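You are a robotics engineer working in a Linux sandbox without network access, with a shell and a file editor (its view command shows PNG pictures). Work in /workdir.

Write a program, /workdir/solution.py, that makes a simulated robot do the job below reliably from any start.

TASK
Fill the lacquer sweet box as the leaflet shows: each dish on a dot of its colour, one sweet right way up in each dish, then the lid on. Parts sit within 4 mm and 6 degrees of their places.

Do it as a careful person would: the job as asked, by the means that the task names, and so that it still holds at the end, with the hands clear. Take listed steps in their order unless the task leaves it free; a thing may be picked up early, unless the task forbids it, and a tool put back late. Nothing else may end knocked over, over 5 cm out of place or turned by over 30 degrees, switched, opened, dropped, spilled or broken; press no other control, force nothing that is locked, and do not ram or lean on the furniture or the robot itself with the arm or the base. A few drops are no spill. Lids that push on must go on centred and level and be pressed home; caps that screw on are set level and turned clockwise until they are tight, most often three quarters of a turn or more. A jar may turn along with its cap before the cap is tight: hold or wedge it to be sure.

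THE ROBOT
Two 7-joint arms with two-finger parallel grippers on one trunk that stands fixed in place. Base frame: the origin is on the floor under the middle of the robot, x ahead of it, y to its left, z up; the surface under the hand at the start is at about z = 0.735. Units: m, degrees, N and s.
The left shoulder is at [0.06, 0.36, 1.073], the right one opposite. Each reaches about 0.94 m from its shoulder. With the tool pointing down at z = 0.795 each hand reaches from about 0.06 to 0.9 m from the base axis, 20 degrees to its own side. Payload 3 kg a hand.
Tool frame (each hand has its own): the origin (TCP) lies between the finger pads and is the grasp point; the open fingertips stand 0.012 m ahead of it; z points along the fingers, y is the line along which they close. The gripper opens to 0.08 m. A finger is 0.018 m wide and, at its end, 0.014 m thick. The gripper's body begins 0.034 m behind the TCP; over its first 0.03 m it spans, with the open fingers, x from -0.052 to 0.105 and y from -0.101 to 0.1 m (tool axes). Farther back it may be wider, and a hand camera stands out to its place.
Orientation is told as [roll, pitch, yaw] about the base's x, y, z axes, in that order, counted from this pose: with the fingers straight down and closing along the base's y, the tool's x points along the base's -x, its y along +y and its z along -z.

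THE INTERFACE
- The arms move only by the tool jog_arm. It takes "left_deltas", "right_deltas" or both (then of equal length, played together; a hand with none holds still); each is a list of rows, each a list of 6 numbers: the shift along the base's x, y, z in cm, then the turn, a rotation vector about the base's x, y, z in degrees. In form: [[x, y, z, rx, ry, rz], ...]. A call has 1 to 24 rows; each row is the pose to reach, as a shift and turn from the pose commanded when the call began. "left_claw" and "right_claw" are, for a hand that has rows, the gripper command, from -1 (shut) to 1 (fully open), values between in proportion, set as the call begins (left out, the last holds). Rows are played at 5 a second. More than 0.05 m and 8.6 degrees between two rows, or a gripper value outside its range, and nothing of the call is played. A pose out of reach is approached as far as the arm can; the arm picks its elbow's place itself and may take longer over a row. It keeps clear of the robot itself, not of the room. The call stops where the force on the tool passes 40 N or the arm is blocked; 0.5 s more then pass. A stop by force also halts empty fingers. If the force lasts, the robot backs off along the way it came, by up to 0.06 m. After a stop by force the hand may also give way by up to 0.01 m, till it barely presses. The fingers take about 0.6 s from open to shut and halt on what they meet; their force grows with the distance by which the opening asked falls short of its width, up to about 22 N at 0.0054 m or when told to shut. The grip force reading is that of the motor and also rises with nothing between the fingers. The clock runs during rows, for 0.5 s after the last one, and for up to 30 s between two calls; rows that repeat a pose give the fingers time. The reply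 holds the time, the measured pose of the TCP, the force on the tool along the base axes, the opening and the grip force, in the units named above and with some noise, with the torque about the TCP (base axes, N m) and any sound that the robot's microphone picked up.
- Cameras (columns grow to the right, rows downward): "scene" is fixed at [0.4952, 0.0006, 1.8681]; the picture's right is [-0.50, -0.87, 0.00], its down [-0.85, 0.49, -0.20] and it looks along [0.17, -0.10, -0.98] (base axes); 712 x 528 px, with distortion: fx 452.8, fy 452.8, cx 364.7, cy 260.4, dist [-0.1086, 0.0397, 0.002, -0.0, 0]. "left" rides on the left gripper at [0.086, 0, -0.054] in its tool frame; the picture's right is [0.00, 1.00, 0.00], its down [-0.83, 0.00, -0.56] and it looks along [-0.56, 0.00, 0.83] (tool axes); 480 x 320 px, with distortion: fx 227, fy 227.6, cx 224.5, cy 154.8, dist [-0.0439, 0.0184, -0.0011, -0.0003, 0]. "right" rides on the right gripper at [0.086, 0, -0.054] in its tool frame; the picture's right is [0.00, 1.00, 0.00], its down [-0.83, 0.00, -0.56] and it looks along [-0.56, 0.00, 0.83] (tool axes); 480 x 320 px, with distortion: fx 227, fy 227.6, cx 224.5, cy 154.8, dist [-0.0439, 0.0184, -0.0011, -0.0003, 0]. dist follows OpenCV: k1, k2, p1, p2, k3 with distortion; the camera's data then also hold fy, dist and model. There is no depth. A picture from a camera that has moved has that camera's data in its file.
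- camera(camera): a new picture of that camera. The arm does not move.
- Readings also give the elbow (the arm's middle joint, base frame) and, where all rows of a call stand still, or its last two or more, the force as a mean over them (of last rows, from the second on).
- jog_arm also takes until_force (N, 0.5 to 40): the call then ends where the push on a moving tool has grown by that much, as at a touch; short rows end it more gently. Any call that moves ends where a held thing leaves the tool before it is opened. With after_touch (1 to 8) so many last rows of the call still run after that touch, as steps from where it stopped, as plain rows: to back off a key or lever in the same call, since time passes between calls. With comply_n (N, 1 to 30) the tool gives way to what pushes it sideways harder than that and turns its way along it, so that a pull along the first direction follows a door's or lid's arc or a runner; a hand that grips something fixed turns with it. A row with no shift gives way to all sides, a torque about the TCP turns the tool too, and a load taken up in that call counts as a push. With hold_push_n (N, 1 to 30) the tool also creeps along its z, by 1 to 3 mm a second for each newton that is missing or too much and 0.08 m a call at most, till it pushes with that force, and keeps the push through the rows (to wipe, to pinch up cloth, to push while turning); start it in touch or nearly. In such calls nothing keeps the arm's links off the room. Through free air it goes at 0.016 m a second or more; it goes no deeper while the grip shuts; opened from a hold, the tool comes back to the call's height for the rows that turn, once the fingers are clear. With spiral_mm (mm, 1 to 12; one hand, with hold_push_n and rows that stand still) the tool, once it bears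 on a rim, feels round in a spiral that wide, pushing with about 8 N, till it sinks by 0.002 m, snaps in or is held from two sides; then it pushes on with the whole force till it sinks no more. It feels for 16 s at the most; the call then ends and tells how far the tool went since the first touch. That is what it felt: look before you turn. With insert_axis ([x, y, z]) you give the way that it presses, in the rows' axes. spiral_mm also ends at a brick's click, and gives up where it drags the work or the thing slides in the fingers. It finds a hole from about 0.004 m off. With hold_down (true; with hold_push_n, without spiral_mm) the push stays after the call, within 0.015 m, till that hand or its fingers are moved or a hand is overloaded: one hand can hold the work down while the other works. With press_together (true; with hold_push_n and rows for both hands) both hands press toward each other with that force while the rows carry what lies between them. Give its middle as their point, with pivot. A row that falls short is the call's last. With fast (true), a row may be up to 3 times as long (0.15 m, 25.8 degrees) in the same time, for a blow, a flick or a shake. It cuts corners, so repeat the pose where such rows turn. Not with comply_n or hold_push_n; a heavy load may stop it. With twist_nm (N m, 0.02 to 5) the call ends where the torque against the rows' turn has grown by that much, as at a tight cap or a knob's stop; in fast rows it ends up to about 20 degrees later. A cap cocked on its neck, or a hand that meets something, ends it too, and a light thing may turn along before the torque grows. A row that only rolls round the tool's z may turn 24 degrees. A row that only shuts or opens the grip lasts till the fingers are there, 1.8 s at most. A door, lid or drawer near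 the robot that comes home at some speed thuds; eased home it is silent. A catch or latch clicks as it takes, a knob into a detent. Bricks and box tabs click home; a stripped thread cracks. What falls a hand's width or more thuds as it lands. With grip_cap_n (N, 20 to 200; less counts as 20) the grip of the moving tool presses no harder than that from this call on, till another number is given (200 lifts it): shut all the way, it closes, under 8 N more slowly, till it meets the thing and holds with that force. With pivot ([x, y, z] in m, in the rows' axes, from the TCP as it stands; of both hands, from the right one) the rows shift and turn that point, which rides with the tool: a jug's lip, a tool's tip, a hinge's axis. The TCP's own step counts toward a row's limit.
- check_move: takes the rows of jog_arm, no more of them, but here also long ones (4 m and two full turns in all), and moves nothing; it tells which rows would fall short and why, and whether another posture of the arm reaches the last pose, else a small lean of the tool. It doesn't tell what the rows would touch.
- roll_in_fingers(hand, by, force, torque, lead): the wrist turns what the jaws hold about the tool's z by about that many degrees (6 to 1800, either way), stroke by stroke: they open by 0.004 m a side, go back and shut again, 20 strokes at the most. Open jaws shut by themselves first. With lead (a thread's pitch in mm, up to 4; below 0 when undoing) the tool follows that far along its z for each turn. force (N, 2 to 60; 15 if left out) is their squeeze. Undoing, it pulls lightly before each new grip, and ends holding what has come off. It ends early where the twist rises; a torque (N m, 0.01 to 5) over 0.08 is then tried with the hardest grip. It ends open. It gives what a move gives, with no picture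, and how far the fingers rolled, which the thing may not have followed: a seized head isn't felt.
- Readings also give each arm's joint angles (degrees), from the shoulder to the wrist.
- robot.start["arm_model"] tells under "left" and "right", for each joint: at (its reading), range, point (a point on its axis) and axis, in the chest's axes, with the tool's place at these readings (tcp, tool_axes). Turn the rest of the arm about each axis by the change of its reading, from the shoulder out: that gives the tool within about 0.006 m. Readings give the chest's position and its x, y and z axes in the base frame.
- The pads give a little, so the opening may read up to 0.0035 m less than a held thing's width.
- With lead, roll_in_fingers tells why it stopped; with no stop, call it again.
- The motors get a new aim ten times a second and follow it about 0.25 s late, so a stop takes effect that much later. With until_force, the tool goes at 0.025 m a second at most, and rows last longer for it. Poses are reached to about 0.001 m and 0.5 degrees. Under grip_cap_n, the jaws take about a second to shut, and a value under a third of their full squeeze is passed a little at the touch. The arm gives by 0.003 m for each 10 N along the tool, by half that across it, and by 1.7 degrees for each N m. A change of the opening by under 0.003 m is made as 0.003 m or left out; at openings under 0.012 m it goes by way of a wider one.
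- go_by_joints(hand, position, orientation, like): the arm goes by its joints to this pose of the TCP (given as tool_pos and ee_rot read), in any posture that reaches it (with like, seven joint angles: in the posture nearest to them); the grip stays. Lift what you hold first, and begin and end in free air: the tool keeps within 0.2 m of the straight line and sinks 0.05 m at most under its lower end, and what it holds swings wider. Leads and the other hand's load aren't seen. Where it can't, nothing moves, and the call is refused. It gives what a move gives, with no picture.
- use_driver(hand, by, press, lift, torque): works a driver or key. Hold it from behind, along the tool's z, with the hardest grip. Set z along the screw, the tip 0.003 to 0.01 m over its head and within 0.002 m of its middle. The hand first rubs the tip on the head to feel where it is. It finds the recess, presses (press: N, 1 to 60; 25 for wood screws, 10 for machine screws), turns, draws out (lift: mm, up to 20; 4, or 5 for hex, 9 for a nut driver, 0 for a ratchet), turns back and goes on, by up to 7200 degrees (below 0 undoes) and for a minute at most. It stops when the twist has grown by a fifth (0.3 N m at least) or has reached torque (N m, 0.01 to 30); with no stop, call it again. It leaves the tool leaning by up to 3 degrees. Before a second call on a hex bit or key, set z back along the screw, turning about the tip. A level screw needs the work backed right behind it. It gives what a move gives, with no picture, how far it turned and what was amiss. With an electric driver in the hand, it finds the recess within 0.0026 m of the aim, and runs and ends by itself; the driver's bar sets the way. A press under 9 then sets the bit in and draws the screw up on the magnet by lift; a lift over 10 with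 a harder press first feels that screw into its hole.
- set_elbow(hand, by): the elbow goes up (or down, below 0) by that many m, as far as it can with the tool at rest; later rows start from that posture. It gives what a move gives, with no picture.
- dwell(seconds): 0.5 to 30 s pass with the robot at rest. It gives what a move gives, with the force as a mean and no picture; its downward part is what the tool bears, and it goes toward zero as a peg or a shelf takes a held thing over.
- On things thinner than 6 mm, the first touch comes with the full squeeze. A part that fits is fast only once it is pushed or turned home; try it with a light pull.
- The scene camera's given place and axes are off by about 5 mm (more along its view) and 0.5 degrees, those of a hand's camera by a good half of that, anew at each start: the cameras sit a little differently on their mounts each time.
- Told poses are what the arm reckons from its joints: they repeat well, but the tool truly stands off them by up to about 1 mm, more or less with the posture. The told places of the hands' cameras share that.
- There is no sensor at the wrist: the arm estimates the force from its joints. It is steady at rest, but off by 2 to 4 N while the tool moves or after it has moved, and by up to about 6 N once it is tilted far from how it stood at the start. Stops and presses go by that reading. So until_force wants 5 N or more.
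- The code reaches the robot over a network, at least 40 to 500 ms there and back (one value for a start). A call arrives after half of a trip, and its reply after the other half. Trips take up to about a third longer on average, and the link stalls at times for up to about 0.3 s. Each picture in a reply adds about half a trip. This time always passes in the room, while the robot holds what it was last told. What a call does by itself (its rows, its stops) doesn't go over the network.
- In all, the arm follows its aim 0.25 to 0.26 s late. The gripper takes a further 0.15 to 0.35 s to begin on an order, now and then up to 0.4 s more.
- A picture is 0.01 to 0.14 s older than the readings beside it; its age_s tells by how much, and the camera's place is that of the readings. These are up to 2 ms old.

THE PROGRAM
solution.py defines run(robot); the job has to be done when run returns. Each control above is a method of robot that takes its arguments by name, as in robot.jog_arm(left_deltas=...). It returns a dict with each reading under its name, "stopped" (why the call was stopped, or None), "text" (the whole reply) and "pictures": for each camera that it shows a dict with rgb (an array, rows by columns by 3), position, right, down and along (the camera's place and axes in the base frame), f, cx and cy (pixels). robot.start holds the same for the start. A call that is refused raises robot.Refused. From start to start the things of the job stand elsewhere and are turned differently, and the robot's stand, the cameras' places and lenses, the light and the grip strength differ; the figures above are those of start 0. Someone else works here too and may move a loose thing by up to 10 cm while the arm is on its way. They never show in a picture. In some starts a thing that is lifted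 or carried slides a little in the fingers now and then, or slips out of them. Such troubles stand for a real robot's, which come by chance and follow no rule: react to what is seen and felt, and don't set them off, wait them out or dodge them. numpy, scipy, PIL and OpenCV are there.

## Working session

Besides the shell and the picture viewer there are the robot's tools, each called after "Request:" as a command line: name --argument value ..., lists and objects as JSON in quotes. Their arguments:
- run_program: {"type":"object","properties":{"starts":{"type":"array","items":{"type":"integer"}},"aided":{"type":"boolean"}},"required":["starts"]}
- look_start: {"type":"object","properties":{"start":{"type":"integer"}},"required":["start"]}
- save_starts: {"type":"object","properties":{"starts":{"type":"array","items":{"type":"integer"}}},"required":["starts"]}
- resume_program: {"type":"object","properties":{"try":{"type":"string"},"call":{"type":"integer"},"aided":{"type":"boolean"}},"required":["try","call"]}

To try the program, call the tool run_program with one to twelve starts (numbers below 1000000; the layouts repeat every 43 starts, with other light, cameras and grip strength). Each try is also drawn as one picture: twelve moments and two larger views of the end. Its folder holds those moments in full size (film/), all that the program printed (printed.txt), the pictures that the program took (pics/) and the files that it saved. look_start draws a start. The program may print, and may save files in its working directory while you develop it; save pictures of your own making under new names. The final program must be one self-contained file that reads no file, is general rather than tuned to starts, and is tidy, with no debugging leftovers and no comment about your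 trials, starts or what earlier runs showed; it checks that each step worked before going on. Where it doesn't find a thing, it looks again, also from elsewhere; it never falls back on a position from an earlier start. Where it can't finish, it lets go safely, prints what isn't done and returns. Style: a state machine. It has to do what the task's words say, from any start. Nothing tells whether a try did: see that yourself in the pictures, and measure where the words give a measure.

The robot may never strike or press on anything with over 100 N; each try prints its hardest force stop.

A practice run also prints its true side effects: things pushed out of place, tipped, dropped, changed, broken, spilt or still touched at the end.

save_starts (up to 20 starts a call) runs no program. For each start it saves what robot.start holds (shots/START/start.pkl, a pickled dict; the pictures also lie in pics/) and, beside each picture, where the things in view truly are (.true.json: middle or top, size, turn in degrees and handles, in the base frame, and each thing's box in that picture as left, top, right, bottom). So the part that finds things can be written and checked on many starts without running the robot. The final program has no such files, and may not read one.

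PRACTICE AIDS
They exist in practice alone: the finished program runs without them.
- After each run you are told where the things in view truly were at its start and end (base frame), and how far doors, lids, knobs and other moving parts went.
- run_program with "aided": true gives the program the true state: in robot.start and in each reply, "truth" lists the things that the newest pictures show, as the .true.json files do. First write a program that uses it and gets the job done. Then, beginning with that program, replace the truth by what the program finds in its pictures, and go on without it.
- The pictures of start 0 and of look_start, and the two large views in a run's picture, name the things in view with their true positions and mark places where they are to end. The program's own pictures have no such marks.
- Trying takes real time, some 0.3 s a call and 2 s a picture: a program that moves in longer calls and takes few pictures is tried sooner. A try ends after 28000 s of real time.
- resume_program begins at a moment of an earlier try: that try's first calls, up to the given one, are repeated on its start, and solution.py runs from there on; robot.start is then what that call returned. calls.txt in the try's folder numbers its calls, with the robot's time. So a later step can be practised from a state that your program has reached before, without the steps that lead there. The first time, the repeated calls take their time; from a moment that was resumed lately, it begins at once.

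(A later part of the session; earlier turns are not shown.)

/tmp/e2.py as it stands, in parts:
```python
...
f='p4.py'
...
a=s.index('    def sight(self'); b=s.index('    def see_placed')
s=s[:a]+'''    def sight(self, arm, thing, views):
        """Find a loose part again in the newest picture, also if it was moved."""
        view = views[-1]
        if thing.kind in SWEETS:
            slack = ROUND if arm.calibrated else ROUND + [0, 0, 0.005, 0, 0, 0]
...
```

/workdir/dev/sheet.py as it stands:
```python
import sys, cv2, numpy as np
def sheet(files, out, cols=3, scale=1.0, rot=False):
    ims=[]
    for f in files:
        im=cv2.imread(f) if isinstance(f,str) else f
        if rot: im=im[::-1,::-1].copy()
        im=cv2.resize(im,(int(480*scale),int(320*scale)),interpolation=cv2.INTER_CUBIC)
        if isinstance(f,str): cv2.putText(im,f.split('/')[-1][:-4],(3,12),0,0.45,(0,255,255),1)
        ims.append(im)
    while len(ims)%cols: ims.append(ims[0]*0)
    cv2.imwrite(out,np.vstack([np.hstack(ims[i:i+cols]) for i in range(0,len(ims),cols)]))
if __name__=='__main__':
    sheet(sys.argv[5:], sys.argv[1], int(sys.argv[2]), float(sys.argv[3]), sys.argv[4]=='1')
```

Request:
run_program --starts '[4314,4315,4316,4317,4318,4319,4320,4321,4322,4323,4324,4325]'

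```text
start 4314: the program ran to its end; ended at 862 s after 451 calls; force stops 0; side effects: none; picture: runs/044_start4314/film.png
truly, at the start (base frame, m): pink fan dish middle [0.856, 0.142, 0.761], turned -90.0 degrees; mooncake middle [0.622, -0.424, 0.759], turned -90.0 degrees; green fan dish middle [0.87, -0.016, 0.761], turned -106.0 degrees; white pastry middle [0.622, -0.205, 0.759], turned -90.0 degrees; pink fan dish middle [0.753, -0.035, 0.761], turned -91.0 degrees; mooncake middle [0.552, -0.686, 0.753], turned -177.0 degrees; green fan dish middle [0.751, 0.142, 0.761], turned -90.0 degrees; white pastry middle [0.622, -0.497, 0.759], turned -90.0 degrees; pink fan dish middle [0.609, 0.149, 0.761], turned 163.0 degrees; mooncake middle [0.589, -0.284, 0.759], turned -153.0 degrees; green fan dish middle [0.646, 0.0, 0.761], turned -90.0 degrees; white pastry middle [0.56, -0.572, 0.755], turned -53.0 degrees; yellow six-sided dish middle [0.618, -0.125, 0.761], turned -90.0 degrees; dried persimmon middle [0.555, -0.409, 0.751], turned 98.0 degrees; lacquer lid middle [0.792, -0.535, 0.768], turned -90.0 degrees; one-bamboo tile middle [0.62, 0.46, 0.74], turned 0.0 degrees
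truly, at the end (base frame, m): pink fan dish middle [0.829, -0.177, 0.767], turned 150.0 degrees; green fan dish middle [0.862, -0.233, 0.767], turned 89.0 degrees; pink fan dish middle [0.829, -0.288, 0.767], turned 29.0 degrees; green fan dish middle [0.764, -0.176, 0.767], turned -151.0 degrees; yellow six-sided dish middle [0.797, -0.232, 0.767], turned -90.0 degrees; lacquer lid middle [0.797, -0.232, 0.803], turned -90.0 degrees; one-dot tile middle [0.772, 0.46, 0.74], turned 1.0 degrees
setback: the pink part is not where it was
setback: the green part lies otherwise than thought
setback: the mooncake part lies otherwise than thought
setback: the pastry part lies otherwise than thought

start 4315: the program ran to its end; ended at 732 s after 420 calls; force stops 0; side effects: none; picture: runs/044_start4315/film.png
truly, at the start (base frame, m): pink fan dish middle [0.756, 0.092, 0.761], turned -90.0 degrees; mooncake middle [0.453, -0.474, 0.754], turned -116.0 degrees; green fan dish middle [0.756, -0.05, 0.761], turned -90.0 degrees; white pastry middle [0.522, -0.255, 0.759], turned -90.0 degrees; pink fan dish middle [0.651, -0.05, 0.761], turned -90.0 degrees; mooncake middle [0.518, -0.765, 0.747], turned -166.0 degrees; green fan dish middle [0.651, 0.092, 0.761], turned -90.0 degrees; white pastry middle [0.495, -0.544, 0.759], turned 157.0 degrees; pink fan dish middle [0.522, 0.1, 0.761], turned -30.0 degrees; mooncake middle [0.458, -0.268, 0.755], turned -11.0 degrees; green fan dish middle [0.546, -0.05, 0.761], turned -90.0 degrees; white pastry middle [0.459, -0.636, 0.755], turned -66.0 degrees; yellow six-sided dish middle [0.518, -0.175, 0.761], turned -90.0 degrees; dried persimmon middle [0.477, -0.394, 0.757], turned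 -25.0 degrees; lacquer lid middle [0.692, -0.585, 0.768], turned -90.0 degrees; sweet box board middle [0.64, -0.28, 0.741], turned -90.0 degrees
truly, at the end (base frame, m): pink fan dish middle [0.729, -0.223, 0.767], turned 150.0 degrees; green fan dish middle [0.762, -0.28, 0.767], turned 90.0 degrees; green fan dish middle [0.665, -0.224, 0.767], turned -150.0 degrees; green fan dish middle [0.665, -0.337, 0.767], turned -30.0 degrees; lacquer lid middle [0.697, -0.28, 0.803], turned -90.0 degrees; eight-dot tile middle [0.367, 0.41, 0.74], turned 0.0 degrees; nine-dot tile middle [0.26, 0.517, 0.74], turned -90.0 degrees; two-bamboo tile middle [0.59, 0.582, 0.732], turned 7.0 degrees; three-dot tile middle [0.611, 0.41, 0.74], turned 1.0 degrees; four-dot tile middle [0.629, 0.562, 0.732], turned 7.0 degrees; nine-bamboo tile middle [0.642, 0.41, 0.74], turned 0.0 degrees; sweet box board middle [0.64, -0.28, 0.741], turned -90.0 degrees; lacquer sweet box middle [0.697, -0.28, 0.77], turned -90.0 degrees; six-bamboo tile middle [0.51, 0.84, 0.732], turned 172.0 degrees
setback: the pastry part is not in the fingers
setback: the pastry part lies otherwise than thought

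start 4316: the program ran to its end; ended at 867 s after 443 calls; force stops 0; side effects: none; picture: runs/044_start4316/film.png
truly, at the start (base frame, m): pink fan dish middle [0.756, 0.292, 0.761], turned -90.0 degrees; mooncake middle [0.481, -0.273, 0.759], turned -24.0 degrees; green fan dish middle [0.756, 0.15, 0.761], turned -90.0 degrees; white pastry middle [0.523, -0.194, 0.759], turned 56.0 degrees; pink fan dish middle [0.651, 0.15, 0.761], turned -90.0 degrees; mooncake middle [0.496, -0.543, 0.754], turned -145.0 degrees; green fan dish middle [0.651, 0.292, 0.761], turned -90.0 degrees; white pastry middle [0.522, -0.347, 0.759], turned -90.0 degrees; pink fan dish middle [0.546, 0.292, 0.761], turned -90.0 degrees; mooncake middle [0.463, 0.1, 0.757], turned -179.0 degrees; green fan dish middle [0.546, 0.15, 0.761], turned -90.0 degrees; white pastry middle [0.594, -0.564, 0.747], turned 163.0 degrees; yellow six-sided dish middle [0.518, 0.025, 0.761], turned -90.0 degrees; dried persimmon middle [0.461, -0.124, 0.753], turned -174.0 degrees; lacquer lid middle [0.692, -0.385, 0.768], turned -90.0 degrees; sweet box board middle [0.64, -0.08, 0.741], turned -90.0 degrees
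truly, at the end (base frame, m): green fan dish middle [0.762, -0.08, 0.767], turned 91.0 degrees; lacquer lid middle [0.699, -0.081, 0.803], turned -89.0 degrees; nine-dot tile middle [0.398, 0.61, 0.74], turned 0.0 degrees; seven-dot tile middle [0.428, 0.61, 0.74], turned 0.0 degrees; eight-dot tile middle [0.367, 0.61, 0.74], turned 0.0 degrees; six-dot tile middle [0.458, 0.61, 0.74], turned -1.0 degrees; five-dot tile middle [0.489, 0.61, 0.74], turned 0.0 degrees; one-bamboo tile middle [0.52, 0.61, 0.74], turned 0.0 degrees; four-dot tile middle [0.55, 0.61, 0.74], turned -1.0 degrees; four-bamboo tile middle [0.581, 0.61, 0.74], turned -1.0 degrees; three-dot tile middle [0.611, 0.61, 0.74], turned 1.0 degrees; nine-dot tile middle [0.26, 0.717, 0.74], turned -90.0 degrees; nine-bamboo tile middle [0.642, 0.61, 0.74], turned 0.0 degrees; one-dot tile middle [0.672, 0.61, 0.74], turned 1.0 degrees; six-dot tile middle [0.703, 0.61, 0.74], turned 1.0 degrees; two-bamboo tile middle [0.59, 0.781, 0.732], turned 7.0 degrees
setback: the mooncake part lies otherwise than thought
setback: the sweet and the box don't show together
setback: the persimmon part lies otherwise than thought

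start 4317: the program ran to its end; ended at 836 s after 401 calls; force stops 0; side effects: none; picture: runs/044_start4317/film.png
truly, at the start (base frame, m): pink fan dish middle [0.756, 0.092, 0.761], turned -90.0 degrees; mooncake middle [0.522, -0.474, 0.759], turned -90.0 degrees; green fan dish middle [0.756, -0.05, 0.761], turned -90.0 degrees; white pastry middle [0.461, -0.06, 0.755], turned -97.0 degrees; pink fan dish middle [0.651, -0.05, 0.761], turned -90.0 degrees; mooncake middle [0.544, -0.775, 0.747], turned -4.0 degrees; green fan dish middle [0.651, 0.092, 0.761], turned -90.0 degrees; white pastry middle [0.534, -0.314, 0.759], turned -128.0 degrees; pink fan dish middle [0.546, 0.092, 0.761], turned -90.0 degrees; mooncake middle [0.483, -0.405, 0.759], turned 160.0 degrees; green fan dish middle [0.546, -0.05, 0.761], turned -90.0 degrees; white pastry middle [0.522, -0.62, 0.759], turned -90.0 degrees; yellow six-sided dish middle [0.5, -0.173, 0.761], turned 159.0 degrees; dried persimmon middle [0.454, -0.479, 0.751], turned -130.0 degrees; lacquer lid middle [0.692, -0.585, 0.768], turned -90.0 degrees; sweet box board middle [0.64, -0.28, 0.741], turned -90.0 degrees
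truly, at the end (base frame, m): pink fan dish middle [0.73, -0.337, 0.767], turned 30.0 degrees; green fan dish middle [0.762, -0.28, 0.767], turned 91.0 degrees; green fan dish middle [0.664, -0.226, 0.767], turned -149.0 degrees; green fan dish middle [0.665, -0.338, 0.767], turned -29.0 degrees; lacquer lid middle [0.697, -0.282, 0.803], turned -89.0 degrees; seven-dot tile middle [0.428, 0.41, 0.74], turned 0.0 degrees; six-dot tile middle [0.458, 0.41, 0.74], turned -1.0 degrees; five-dot tile middle [0.489, 0.41, 0.74], turned 0.0 degrees; one-bamboo tile middle [0.519, 0.41, 0.74], turned 0.0 degrees; four-dot tile middle [0.55, 0.41, 0.74], turned -1.0 degrees; four-bamboo tile middle [0.58, 0.41, 0.74], turned -1.0 degrees; two-bamboo tile middle [0.59, 0.582, 0.732], turned 7.0 degrees; three-dot tile middle [0.611, 0.41, 0.74], turned 1.0 degrees; four-dot tile middle [0.629, 0.562, 0.732], turned 7.0 degrees; nine-bamboo tile middle [0.642, 0.41, 0.74], turned 0.0 degrees; nine-bamboo tile middle [0.411, 0.737, 0.732], turned -100.0 degrees
setback: the yellow part lies otherwise than thought
setback: the pastry part is not in the fingers
setback: the pastry part lies otherwise than thought

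start 4318: the program ran to its end; ended at 816 s after 492 calls; force stops 0; side effects: none; picture: runs/044_start4318/film.png
truly, at the start (base frame, m): pink fan dish middle [0.756, 0.242, 0.761], turned -90.0 degrees; mooncake middle [0.54, -0.311, 0.759], turned 77.0 degrees; green fan dish middle [0.766, 0.087, 0.761], turned -63.0 degrees; white pastry middle [0.48, -0.115, 0.759], turned -25.0 degrees; pink fan dish middle [0.651, 0.1, 0.761], turned -90.0 degrees; mooncake middle [0.547, -0.612, 0.747], turned 26.0 degrees; green fan dish middle [0.651, 0.242, 0.761], turned -90.0 degrees; white pastry middle [0.522, -0.397, 0.759], turned -90.0 degrees; pink fan dish middle [0.529, 0.261, 0.761], turned 138.0 degrees; mooncake middle [0.454, -0.344, 0.754], turned -78.0 degrees; green fan dish middle [0.546, 0.1, 0.761], turned -90.0 degrees; white pastry middle [0.453, -0.499, 0.753], turned 27.0 degrees; yellow six-sided dish middle [0.518, -0.025, 0.761], turned -90.0 degrees; dried persimmon middle [0.459, -0.259, 0.752], turned -50.0 degrees; lacquer lid middle [0.692, -0.435, 0.768], turned -90.0 degrees; sweet box board middle [0.64, -0.13, 0.741], turned -90.0 degrees
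truly, at the end (base frame, m): green fan dish middle [0.763, -0.131, 0.767], turned 90.0 degrees; lacquer lid middle [0.698, -0.131, 0.803], turned -90.0 degrees; one-bamboo tile middle [0.52, 0.56, 0.74], turned 0.0 degrees; four-dot tile middle [0.55, 0.56, 0.74], turned -1.0 degrees; four-bamboo tile middle [0.58, 0.56, 0.74], turned -1.0 degrees; three-dot tile middle [0.611, 0.56, 0.74], turned 1.0 degrees; nine-dot tile middle [0.26, 0.667, 0.74], turned -90.0 degrees; nine-bamboo tile middle [0.642, 0.56, 0.74], turned 0.0 degrees; one-dot tile middle [0.672, 0.56, 0.74], turned 1.0 degrees; six-dot tile middle [0.703, 0.56, 0.74], turned 1.0 degrees; six-dot tile middle [0.733, 0.56, 0.74], turned 1.0 degrees
setback: the green part lies otherwise than thought
setback: the green part lies otherwise than thought
setback: the pastry part is not in the fingers
setback: the pastry part is not in the fingers
setback: the persimmon part lies otherwise than thought

start 4319: the program ran to its end; ended at 637 s after 383 calls; force stops 0; side effects: none; picture: runs/044_start4319/film.png
truly, at the start (base frame, m): pink fan dish middle [0.706, 0.292, 0.761], turned -90.0 degrees; mooncake middle [0.406, -0.323, 0.754], turned 79.0 degrees; green fan dish middle [0.706, 0.15, 0.761], turned -90.0 degrees; white pastry middle [0.472, -0.055, 0.759], turned -90.0 degrees; pink fan dish middle [0.601, 0.15, 0.761], turned -90.0 degrees; mooncake middle [0.481, -0.574, 0.747], turned -100.0 degrees; green fan dish middle [0.601, 0.292, 0.761], turned -90.0 degrees; white pastry middle [0.472, -0.347, 0.759], turned -90.0 degrees; pink fan dish middle [0.496, 0.292, 0.761], turned -90.0 degrees; mooncake middle [0.487, -0.264, 0.759], turned 103.0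 degrees; green fan dish middle [0.496, 0.15, 0.761], turned -90.0 degrees; white pastry middle [0.411, -0.417, 0.756], turned 127.0 degrees; yellow six-sided dish middle [0.488, 0.02, 0.761], turned 86.0 degrees; dried persimmon middle [0.472, -0.201, 0.757], turned -90.0 degrees; lacquer lid middle [0.642, -0.385, 0.768], turned -90.0 degrees; lacquer sweet box middle [0.648, -0.08, 0.77], turned -90.0 degrees
truly, at the end (base frame, m): green fan dish middle [0.712, -0.082, 0.767], turned 91.0 degrees; lacquer lid middle [0.648, -0.084, 0.803], turned -89.0 degrees; six-dot tile middle [0.408, 0.61, 0.74], turned -1.0 degrees; seven-dot tile middle [0.378, 0.61, 0.74], turned 0.0 degrees; five-dot tile middle [0.439, 0.61, 0.74], turned 0.0 degrees; nine-dot tile middle [0.348, 0.61, 0.74], turned 0.0 degrees; one-bamboo tile middle [0.469, 0.61, 0.74], turned 0.0 degrees; eight-dot tile middle [0.317, 0.61, 0.74], turned 0.0 degrees; four-dot tile middle [0.5, 0.61, 0.74], turned -1.0 degrees; four-bamboo tile middle [0.53, 0.61, 0.74], turned -1.0 degrees; three-dot tile middle [0.561, 0.61, 0.74], turned 1.0 degrees; nine-dot tile middle [0.21, 0.717, 0.74], turned -90.0 degrees; two-bamboo tile middle [0.54, 0.782, 0.732], turned 7.0 degrees; east seat drawer middle [0.5, 0.623, 0.595], slid to -0.0 (shut 0.0, open 0.115)
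truly, parts that move: east seat drawer slides from 0 (shut) to 115 (open) mm: -0 at the start, -0 to -0 on the way, -0 at the end
setback: the green part lies otherwise than thought
setback: the pastry part lies otherwise than thought

start 4320: the program ran to its end; ended at 699 s after 412 calls; force stops 0; side effects: none; picture: runs/044_start4320/film.png
truly, at the start (base frame, m): pink fan dish middle [0.856, 0.142, 0.761], turned -90.0 degrees; mooncake middle [0.639, -0.468, 0.759], turned -70.0 degrees; green fan dish middle [0.87, -0.015, 0.761], turned -85.0 degrees; white pastry middle [0.622, -0.205, 0.759], turned -90.0 degrees; pink fan dish middle [0.753, -0.01, 0.761], turned 72.0 degrees; mooncake middle [0.668, -0.711, 0.747], turned -177.0 degrees; green fan dish middle [0.751, 0.142, 0.761], turned -90.0 degrees; white pastry middle [0.558, -0.476, 0.754], turned 85.0 degrees; pink fan dish middle [0.652, 0.174, 0.761], turned 92.0 degrees; mooncake middle [0.635, -0.295, 0.759], turned 60.0 degrees; green fan dish middle [0.646, 0.0, 0.761], turned -90.0 degrees; white pastry middle [0.557, -0.57, 0.754], turned 82.0 degrees; yellow six-sided dish middle [0.618, -0.125, 0.761], turned -90.0 degrees; dried persimmon middle [0.624, -0.364, 0.757], turned 13.0 degrees; lacquer lid middle [0.792, -0.535, 0.768], turned -90.0 degrees; six-dot tile middle [0.558, 0.46, 0.74], turned -1.0 degrees
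truly, at the end (base frame, m): green fan dish middle [0.863, -0.23, 0.767], turned 89.0 degrees; lacquer lid middle [0.798, -0.231, 0.803], turned -90.0 degrees; five-dot tile middle [0.589, 0.46, 0.74], turned 0.0 degrees; one-bamboo tile middle [0.62, 0.46, 0.74], turned 0.0 degrees; four-dot tile middle [0.65, 0.46, 0.74], turned -1.0 degrees; four-bamboo tile middle [0.68, 0.46, 0.74], turned -1.0 degrees; three-dot tile middle [0.711, 0.46, 0.74], turned 1.0 degrees; two-bamboo tile middle [0.69, 0.631, 0.732], turned 7.0 degrees; nine-bamboo tile middle [0.742, 0.46, 0.74], turned 0.0 degrees; four-dot tile middle [0.729, 0.612, 0.732], turned 7.0 degrees; one-dot tile middle [0.772, 0.46, 0.74], turned 1.0 degrees
setback: the yellow part lies otherwise than thought
setback: the green part lies otherwise than thought
setback: the pastry part lies otherwise than thought
setback: the pastry part lies otherwise than thought

start 4321: the program ran to its end; ended at 1083 s after 580 calls; force stops 0; side effects: none; picture: runs/044_start4321/film.png
truly, at the start (base frame, m): pink fan dish middle [0.856, 0.142, 0.761], turned -90.0 degrees; mooncake middle [0.555, -0.518, 0.754], turned -95.0 degrees; green fan dish middle [0.856, 0.0, 0.761], turned -90.0 degrees; white pastry middle [0.555, -0.019, 0.754], turned -114.0 degrees; pink fan dish middle [0.751, 0.0, 0.761], turned -90.0 degrees; mooncake middle [0.703, -0.711, 0.747], turned -93.0 degrees; green fan dish middle [0.751, 0.142, 0.761], turned -90.0 degrees; white pastry middle [0.622, -0.497, 0.759], turned -90.0 degrees; pink fan dish middle [0.637, 0.182, 0.761], turned 165.0 degrees; mooncake middle [0.622, -0.278, 0.759], turned -90.0 degrees; green fan dish middle [0.646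, 0.0, 0.761], turned -90.0 degrees; white pastry middle [0.575, -0.711, 0.747], turned -15.0 degrees; yellow six-sided dish middle [0.588, -0.136, 0.761], turned 120.0 degrees; dried persimmon middle [0.589, -0.396, 0.757], turned 166.0 degrees; lacquer lid middle [0.792, -0.535, 0.768], turned -90.0 degrees; four-dot tile middle [0.65, 0.46, 0.74], turned -1.0 degrees
truly, at the end (base frame, m): white pastry middle [0.868, -0.229, 0.769], turned -162.0 degrees; green fan dish middle [0.866, -0.23, 0.767], turned 90.0 degrees; lacquer lid middle [0.802, -0.229, 0.803], turned -91.0 degrees; eight-dot tile middle [0.467, 0.46, 0.74], turned 0.0 degrees; nine-dot tile middle [0.36, 0.567, 0.74], turned -90.0 degrees; nine-dot tile middle [0.498, 0.46, 0.74], turned 0.0 degrees; seven-dot tile middle [0.528, 0.46, 0.74], turned 0.0 degrees; six-dot tile middle [0.558, 0.46, 0.74], turned -1.0 degrees; five-dot tile middle [0.589, 0.46, 0.74], turned 0.0 degrees; one-bamboo tile middle [0.619, 0.46, 0.74], turned 0.0 degrees; four-dot tile middle [0.65, 0.46, 0.74], turned -1.0 degrees; four-bamboo tile middle [0.68, 0.46, 0.74], turned -1.0 degrees; three-dot tile middle [0.711, 0.46, 0.74], turned 1.0 degrees; nine-bamboo tile middle [0.511, 0.787, 0.732], turned -100.0 degrees; two-bamboo tile middle [0.69, 0.632, 0.732], turned 7.0 degrees; nine-bamboo tile middle [0.742, 0.46, 0.74], turned 0.0 degrees
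setback: the mooncake part is not where it was
setback: the pastry part is not in the fingers
setback: the pastry part is not in the fingers

start 4322: the program ran to its end; ended at 731 s after 445 calls; force stops 0; side effects: none; picture: runs/044_start4322/film.png
truly, at the start (base frame, m): pink fan dish middle [0.756, 0.242, 0.761], turned -90.0 degrees; mooncake middle [0.545, -0.381, 0.759], turned -104.0 degrees; green fan dish middle [0.756, 0.1, 0.761], turned -90.0 degrees; white pastry middle [0.496, -0.13, 0.759], turned -165.0 degrees; pink fan dish middle [0.651, 0.1, 0.761], turned -90.0 degrees; mooncake middle [0.548, -0.463, 0.759], turned 92.0 degrees; green fan dish middle [0.665, 0.277, 0.761], turned -106.0 degrees; white pastry middle [0.46, -0.405, 0.755], turned 167.0 degrees; pink fan dish middle [0.522, 0.314, 0.761], turned 82.0 degrees; mooncake middle [0.453, -0.227, 0.754], turned 178.0 degrees; green fan dish middle [0.525, 0.131, 0.761], turned -96.0 degrees; white pastry middle [0.519, -0.631, 0.747], turned -50.0 degrees; yellow six-sided dish middle [0.518, -0.025, 0.761], turned -90.0 degrees; dried persimmon middle [0.522, -0.251, 0.757], turned -90.0 degrees; lacquer lid middle [0.692, -0.435, 0.768], turned -90.0 degrees; lacquer sweet box middle [0.698, -0.13, 0.77], turned -90.0 degrees
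truly, at the end (base frame, m): green fan dish middle [0.763, -0.131, 0.767], turned 90.0 degrees; lacquer lid middle [0.698, -0.131, 0.803], turned -91.0 degrees; nine-dot tile middle [0.398, 0.56, 0.74], turned 0.0 degrees; seven-dot tile middle [0.428, 0.56, 0.74], turned 0.0 degrees; eight-dot tile middle [0.367, 0.56, 0.74], turned 0.0 degrees; six-dot tile middle [0.458, 0.56, 0.74], turned -1.0 degrees; five-dot tile middle [0.489, 0.56, 0.74], turned 0.0 degrees; one-bamboo tile middle [0.52, 0.56, 0.74], turned 0.0 degrees; four-dot tile middle [0.55, 0.56, 0.74], turned -1.0 degrees; four-bamboo tile middle [0.58, 0.56, 0.74], turned -1.0 degrees; three-dot tile middle [0.611, 0.56, 0.74], turned 1.0 degrees; nine-bamboo tile middle [0.642, 0.56, 0.74], turned 0.0 degrees; one-dot tile middle [0.672, 0.56, 0.74], turned 1.0 degrees; six-dot tile middle [0.703, 0.56, 0.74], turned 1.0 degrees; two-bamboo tile middle [0.59, 0.731, 0.732], turned 7.0 degrees; four-dot tile middle [0.629, 0.712, 0.732], turned 7.0 degrees
setback: the sweet and the box don't show together
setback: the pastry part lies otherwise than thought

start 4323: the program ran to its end; ended at 563 s after 342 calls; force stops 0; side effects: none; picture: runs/044_start4323/film.png
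truly, at the start (base frame, m): pink fan dish middle [0.806, 0.142, 0.761], turned -90.0 degrees; mooncake middle [0.53, -0.36, 0.759], turned 58.0 degrees; green fan dish middle [0.804, -0.012, 0.761], turned 124.0 degrees; white pastry middle [0.572, -0.205, 0.759], turned -90.0 degrees; pink fan dish middle [0.701, 0.0, 0.761], turned -90.0 degrees; mooncake middle [0.526, -0.63, 0.759], turned -108.0 degrees; green fan dish middle [0.701, 0.142, 0.761], turned -90.0 degrees; white pastry middle [0.568, -0.45, 0.759], turned 71.0 degrees; pink fan dish middle [0.588, 0.174, 0.761], turned 26.0 degrees; mooncake middle [0.572, -0.278, 0.759], turned -90.0 degrees; green fan dish middle [0.596, 0.0, 0.761], turned -90.0 degrees; white pastry middle [0.582, -0.711, 0.747], turned 119.0 degrees; yellow six-sided dish middle [0.562, -0.136, 0.761], turned -7.0 degrees; dried persimmon middle [0.599, -0.341, 0.757], turned -103.0 degrees; lacquer lid middle [0.742, -0.535, 0.768], turned -90.0 degrees; sweet box board middle [0.69, -0.23, 0.741], turned -90.0 degrees
truly, at the end (base frame, m): pink fan dish middle [0.78, -0.174, 0.767], turned 150.0 degrees; green fan dish middle [0.812, -0.23, 0.767], turned 90.0 degrees; green fan dish middle [0.716, -0.286, 0.767], turned -30.0 degrees; green fan dish middle [0.715, -0.174, 0.767], turned -150.0 degrees; lacquer lid middle [0.747, -0.23, 0.803], turned -90.0 degrees; nine-dot tile middle [0.31, 0.567, 0.74], turned -90.0 degrees
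setback: the pink part lies otherwise than thought

start 4324: the program ran to its end; ended at 920 s after 438 calls; force stops 0; side effects: none; picture: runs/044_start4324/film.png
truly, at the start (base frame, m): pink fan dish middle [0.856, 0.192, 0.761], turned -90.0 degrees; mooncake middle [0.555, -0.404, 0.754], turned 177.0 degrees; green fan dish middle [0.856, 0.05, 0.761], turned -90.0 degrees; white pastry middle [0.574, -0.158, 0.759], turned 98.0 degrees; pink fan dish middle [0.751, 0.05, 0.761], turned -90.0 degrees; mooncake middle [0.602, -0.647, 0.754], turned -8.0 degrees; green fan dish middle [0.751, 0.192, 0.761], turned -90.0 degrees; white pastry middle [0.631, -0.41, 0.759], turned -165.0 degrees; pink fan dish middle [0.632, 0.192, 0.761], turned -90.0 degrees; mooncake middle [0.558, -0.272, 0.755], turned -12.0 degrees; green fan dish middle [0.646, 0.05, 0.761], turned -90.0 degrees; white pastry middle [0.603, -0.557, 0.759], turned 47.0 degrees; yellow six-sided dish middle [0.618, -0.075, 0.761], turned -90.0 degrees; dried persimmon middle [0.634, -0.253, 0.757], turned -38.0 degrees; lacquer lid middle [0.792, -0.485, 0.768], turned -90.0 degrees; five-dot tile middle [0.589, 0.51, 0.74], turned 0.0 degrees
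truly, at the end (base frame, m): green fan dish middle [0.864, -0.182, 0.767], turned 90.0 degrees; lacquer lid middle [0.798, -0.181, 0.803], turned -90.0 degrees; eight-dot tile middle [0.467, 0.51, 0.74], turned 0.0 degrees; nine-dot tile middle [0.498, 0.51, 0.74], turned 0.0 degrees; seven-dot tile middle [0.528, 0.51, 0.74], turned 0.0 degrees; nine-dot tile middle [0.36, 0.617, 0.74], turned -90.0 degrees; six-dot tile middle [0.558, 0.51, 0.74], turned -1.0 degrees; five-dot tile middle [0.589, 0.51, 0.74], turned 0.0 degrees; one-bamboo tile middle [0.62, 0.51, 0.74], turned 0.0 degrees; four-dot tile middle [0.65, 0.51, 0.74], turned -1.0 degrees; four-bamboo tile middle [0.68, 0.51, 0.74], turned -1.0 degrees; three-dot tile middle [0.711, 0.51, 0.74], turned 1.0 degrees; nine-bamboo tile middle [0.742, 0.51, 0.74], turned 0.0 degrees; two-bamboo tile middle [0.69, 0.681, 0.732], turned 7.0 degrees; nine-bamboo tile middle [0.511, 0.837, 0.732], turned -100.0 degrees; one-dot tile middle [0.772, 0.51, 0.74], turned 1.0 degrees
setback: the green part is not where it was
setback: the mooncake part lies otherwise than thought

start 4325: the program ran to its end; ended at 708 s after 381 calls; force stops 0; side effects: none; picture: runs/044_start4325/film.png
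truly, at the start (base frame, m): pink fan dish middle [0.756, 0.142, 0.761], turned -90.0 degrees; mooncake middle [0.5, -0.432, 0.759], turned -56.0 degrees; green fan dish middle [0.756, 0.0, 0.761], turned -90.0 degrees; white pastry middle [0.522, -0.205, 0.759], turned -90.0 degrees; pink fan dish middle [0.651, 0.0, 0.761], turned -90.0 degrees; mooncake middle [0.559, -0.561, 0.759], turned -90.0 degrees; green fan dish middle [0.651, 0.142, 0.761], turned -90.0 degrees; white pastry middle [0.456, -0.528, 0.754], turned 7.0 degrees; pink fan dish middle [0.548, 0.198, 0.761], turned -76.0 degrees; mooncake middle [0.522, -0.278, 0.759], turned -90.0 degrees; green fan dish middle [0.546, 0.0, 0.761], turned -90.0 degrees; white pastry middle [0.474, -0.723, 0.747], turned 89.0 degrees; yellow six-sided dish middle [0.518, -0.125, 0.761], turned -90.0 degrees; dried persimmon middle [0.522, -0.351, 0.757], turned -90.0 degrees; lacquer lid middle [0.709, -0.558, 0.768], turned 89.0 degrees; sweet box board middle [0.64, -0.23, 0.741], turned -90.0 degrees
truly, at the end (base frame, m): pink fan dish middle [0.73, -0.286, 0.767], turned 30.0 degrees; green fan dish middle [0.762, -0.23, 0.767], turned 90.0 degrees; green fan dish middle [0.666, -0.174, 0.767], turned -150.0 degrees; green fan dish middle [0.665, -0.287, 0.767], turned -30.0 degrees; lacquer lid middle [0.698, -0.231, 0.803], turned 90.0 degrees; nine-dot tile middle [0.398, 0.46, 0.74], turned 0.0 degrees; seven-dot tile middle [0.428, 0.46, 0.74], turned 0.0 degrees; eight-dot tile middle [0.367, 0.46, 0.74], turned 0.0 degrees; nine-dot tile middle [0.26, 0.567, 0.74], turned -90.0 degrees; six-dot tile middle [0.733, 0.46, 0.74], turned 1.0 degrees; east seat drawer middle [0.55, 0.473,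 0.595], slid to -0.0 (shut 0.0, open 0.115); sweet box board middle [0.64, -0.23, 0.741], turned -90.0 degrees
truly, parts that move: east seat drawer slides from 0 (shut) to 115 (open) mm: -0 at the start, -0 to -0 on the way, -0 at the end
setback: the pastry part is not in the fingers
```

```bash
cd /workdir; cat dev/pf.py; ls runs/044_start4314/pics | tail -16; tail -32 runs/044_start4314/calls.txt | cut -c1-150
```

```text
import sys,glob,os,json,cv2,numpy as np
from sheet import sheet
# pf.py cols scale run first last  (picture files by order)
cols=int(sys.argv[1]); k=float(sys.argv[2]); d=glob.glob('/workdir/runs/'+sys.argv[3])[0]
fs=sorted((f for f in glob.glob(d+'/pics/*.png') if not os.path.basename(f).startswith('000_')),key=lambda f:int(os.path.basename(f).split('_')[0]))
ns=[int(l.split()[0]) for l in open(d+'/calls.txt') if 'camera' in l and l.split()[0].isdigit()]
m=dict(zip(ns[::-1],fs[::-1]))
if len(sys.argv)==4:
    for n in ns:
        j=json.load(open(m[n][:-4]+'.json')); print(n,os.path.basename(m[n])[:-4][-5:],np.round(j['position'],2).tolist(),end=' | ')
    sys.exit()
ims=[]
for n in map(int,sys.argv[4].split(',')):
    im=cv2.resize(cv2.imread(m[n]),None,fx=k,fy=k,interpolation=cv2.INTER_CUBIC); cv2.putText(im,str(n),(3,18),0,0.7,(0,255,255),2); ims.append(im)
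while len(ims)%cols: ims.append(ims[0]*0)
cv2.imwrite('/tmp/a.png',np.vstack([np.hstack(ims[i:i+cols]) for i in range(0,len(ims),cols)]))
464_right.json
464_right.png
470_right.json
470_right.png
477_right.json
477_right.png
479_right.json
479_right.png
481_right.json
481_right.png
483_right.json
483_right.png
490_right.json
490_right.png
498_right.json
498_right.png
420 810.8 s jog_arm
421 813.1 s jog_arm
422 813.4 s camera
423 814.8 s jog_arm
424 816.8 s jog_arm
425 818.4 s jog_arm
426 820.3 s jog_arm
427 821.9 s jog_arm
428 825.2 s jog_arm
429 825.5 s camera
430 827.1 s jog_arm
431 827.4 s camera
432 830.3 s jog_arm
433 830.5 s camera
434 832.0 s jog_arm
435 832.3 s camera
436 833.8 s jog_arm
437 836.2 s jog_arm
438 838.3 s jog_arm
439 840.1 s jog_arm
440 842.8 s jog_arm
441 843.1 s camera
442 844.5 s jog_arm
443 846.2 s jog_arm
444 849.2 s jog_arm
445 851.8 s jog_arm
446 853.1 s jog_arm
447 854.3 s jog_arm
448 856.5 s jog_arm
449 856.7 s camera
450 858.0 s jog_arm
451 861.6 s jog_arm
```

```bash
cd /workdir; cat > dev/lastopen.py <<'EOF'
# lastopen.py 'RUN_*' : the last picture of the open box in each try
import sys,glob,os,json,cv2,numpy as np
ims=[]
for d in sorted(glob.glob('/workdir/runs/'+sys.argv[1])):
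    fs=sorted((f for f in glob.glob(d+'/pics/*_right.png')),key=lambda f:int(os.path.basename(f).split('_')[0]))
    P=[np.array(json.load(open(f[:-4]+'.json'))['position']) for f in fs]
    k=[i for i in range(len(fs)-1) if np.linalg.norm(P[i]-P[-1])<0.012][-1]
    im=cv2.imread(fs[k]); h,w=im.shape[:2]
    im=cv2.resize(im[20:280,95:355],(440,440),interpolation=cv2.INTER_CUBIC)
    cv2.putText(im,d.split('start')[-1]+f' {k-len(fs)}',(3,20),0,0.7,(0,255,255),2); ims.append(im)
while len(ims)%4: ims.append(ims[0]*0)
cv2.imwrite('/tmp/a.png',np.vstack([np.hstack(ims[i:i+4]) for i in range(0,len(ims),4)]))
EOF
python dev/lastopen.py '044_*'
```

```text
(no output)
```

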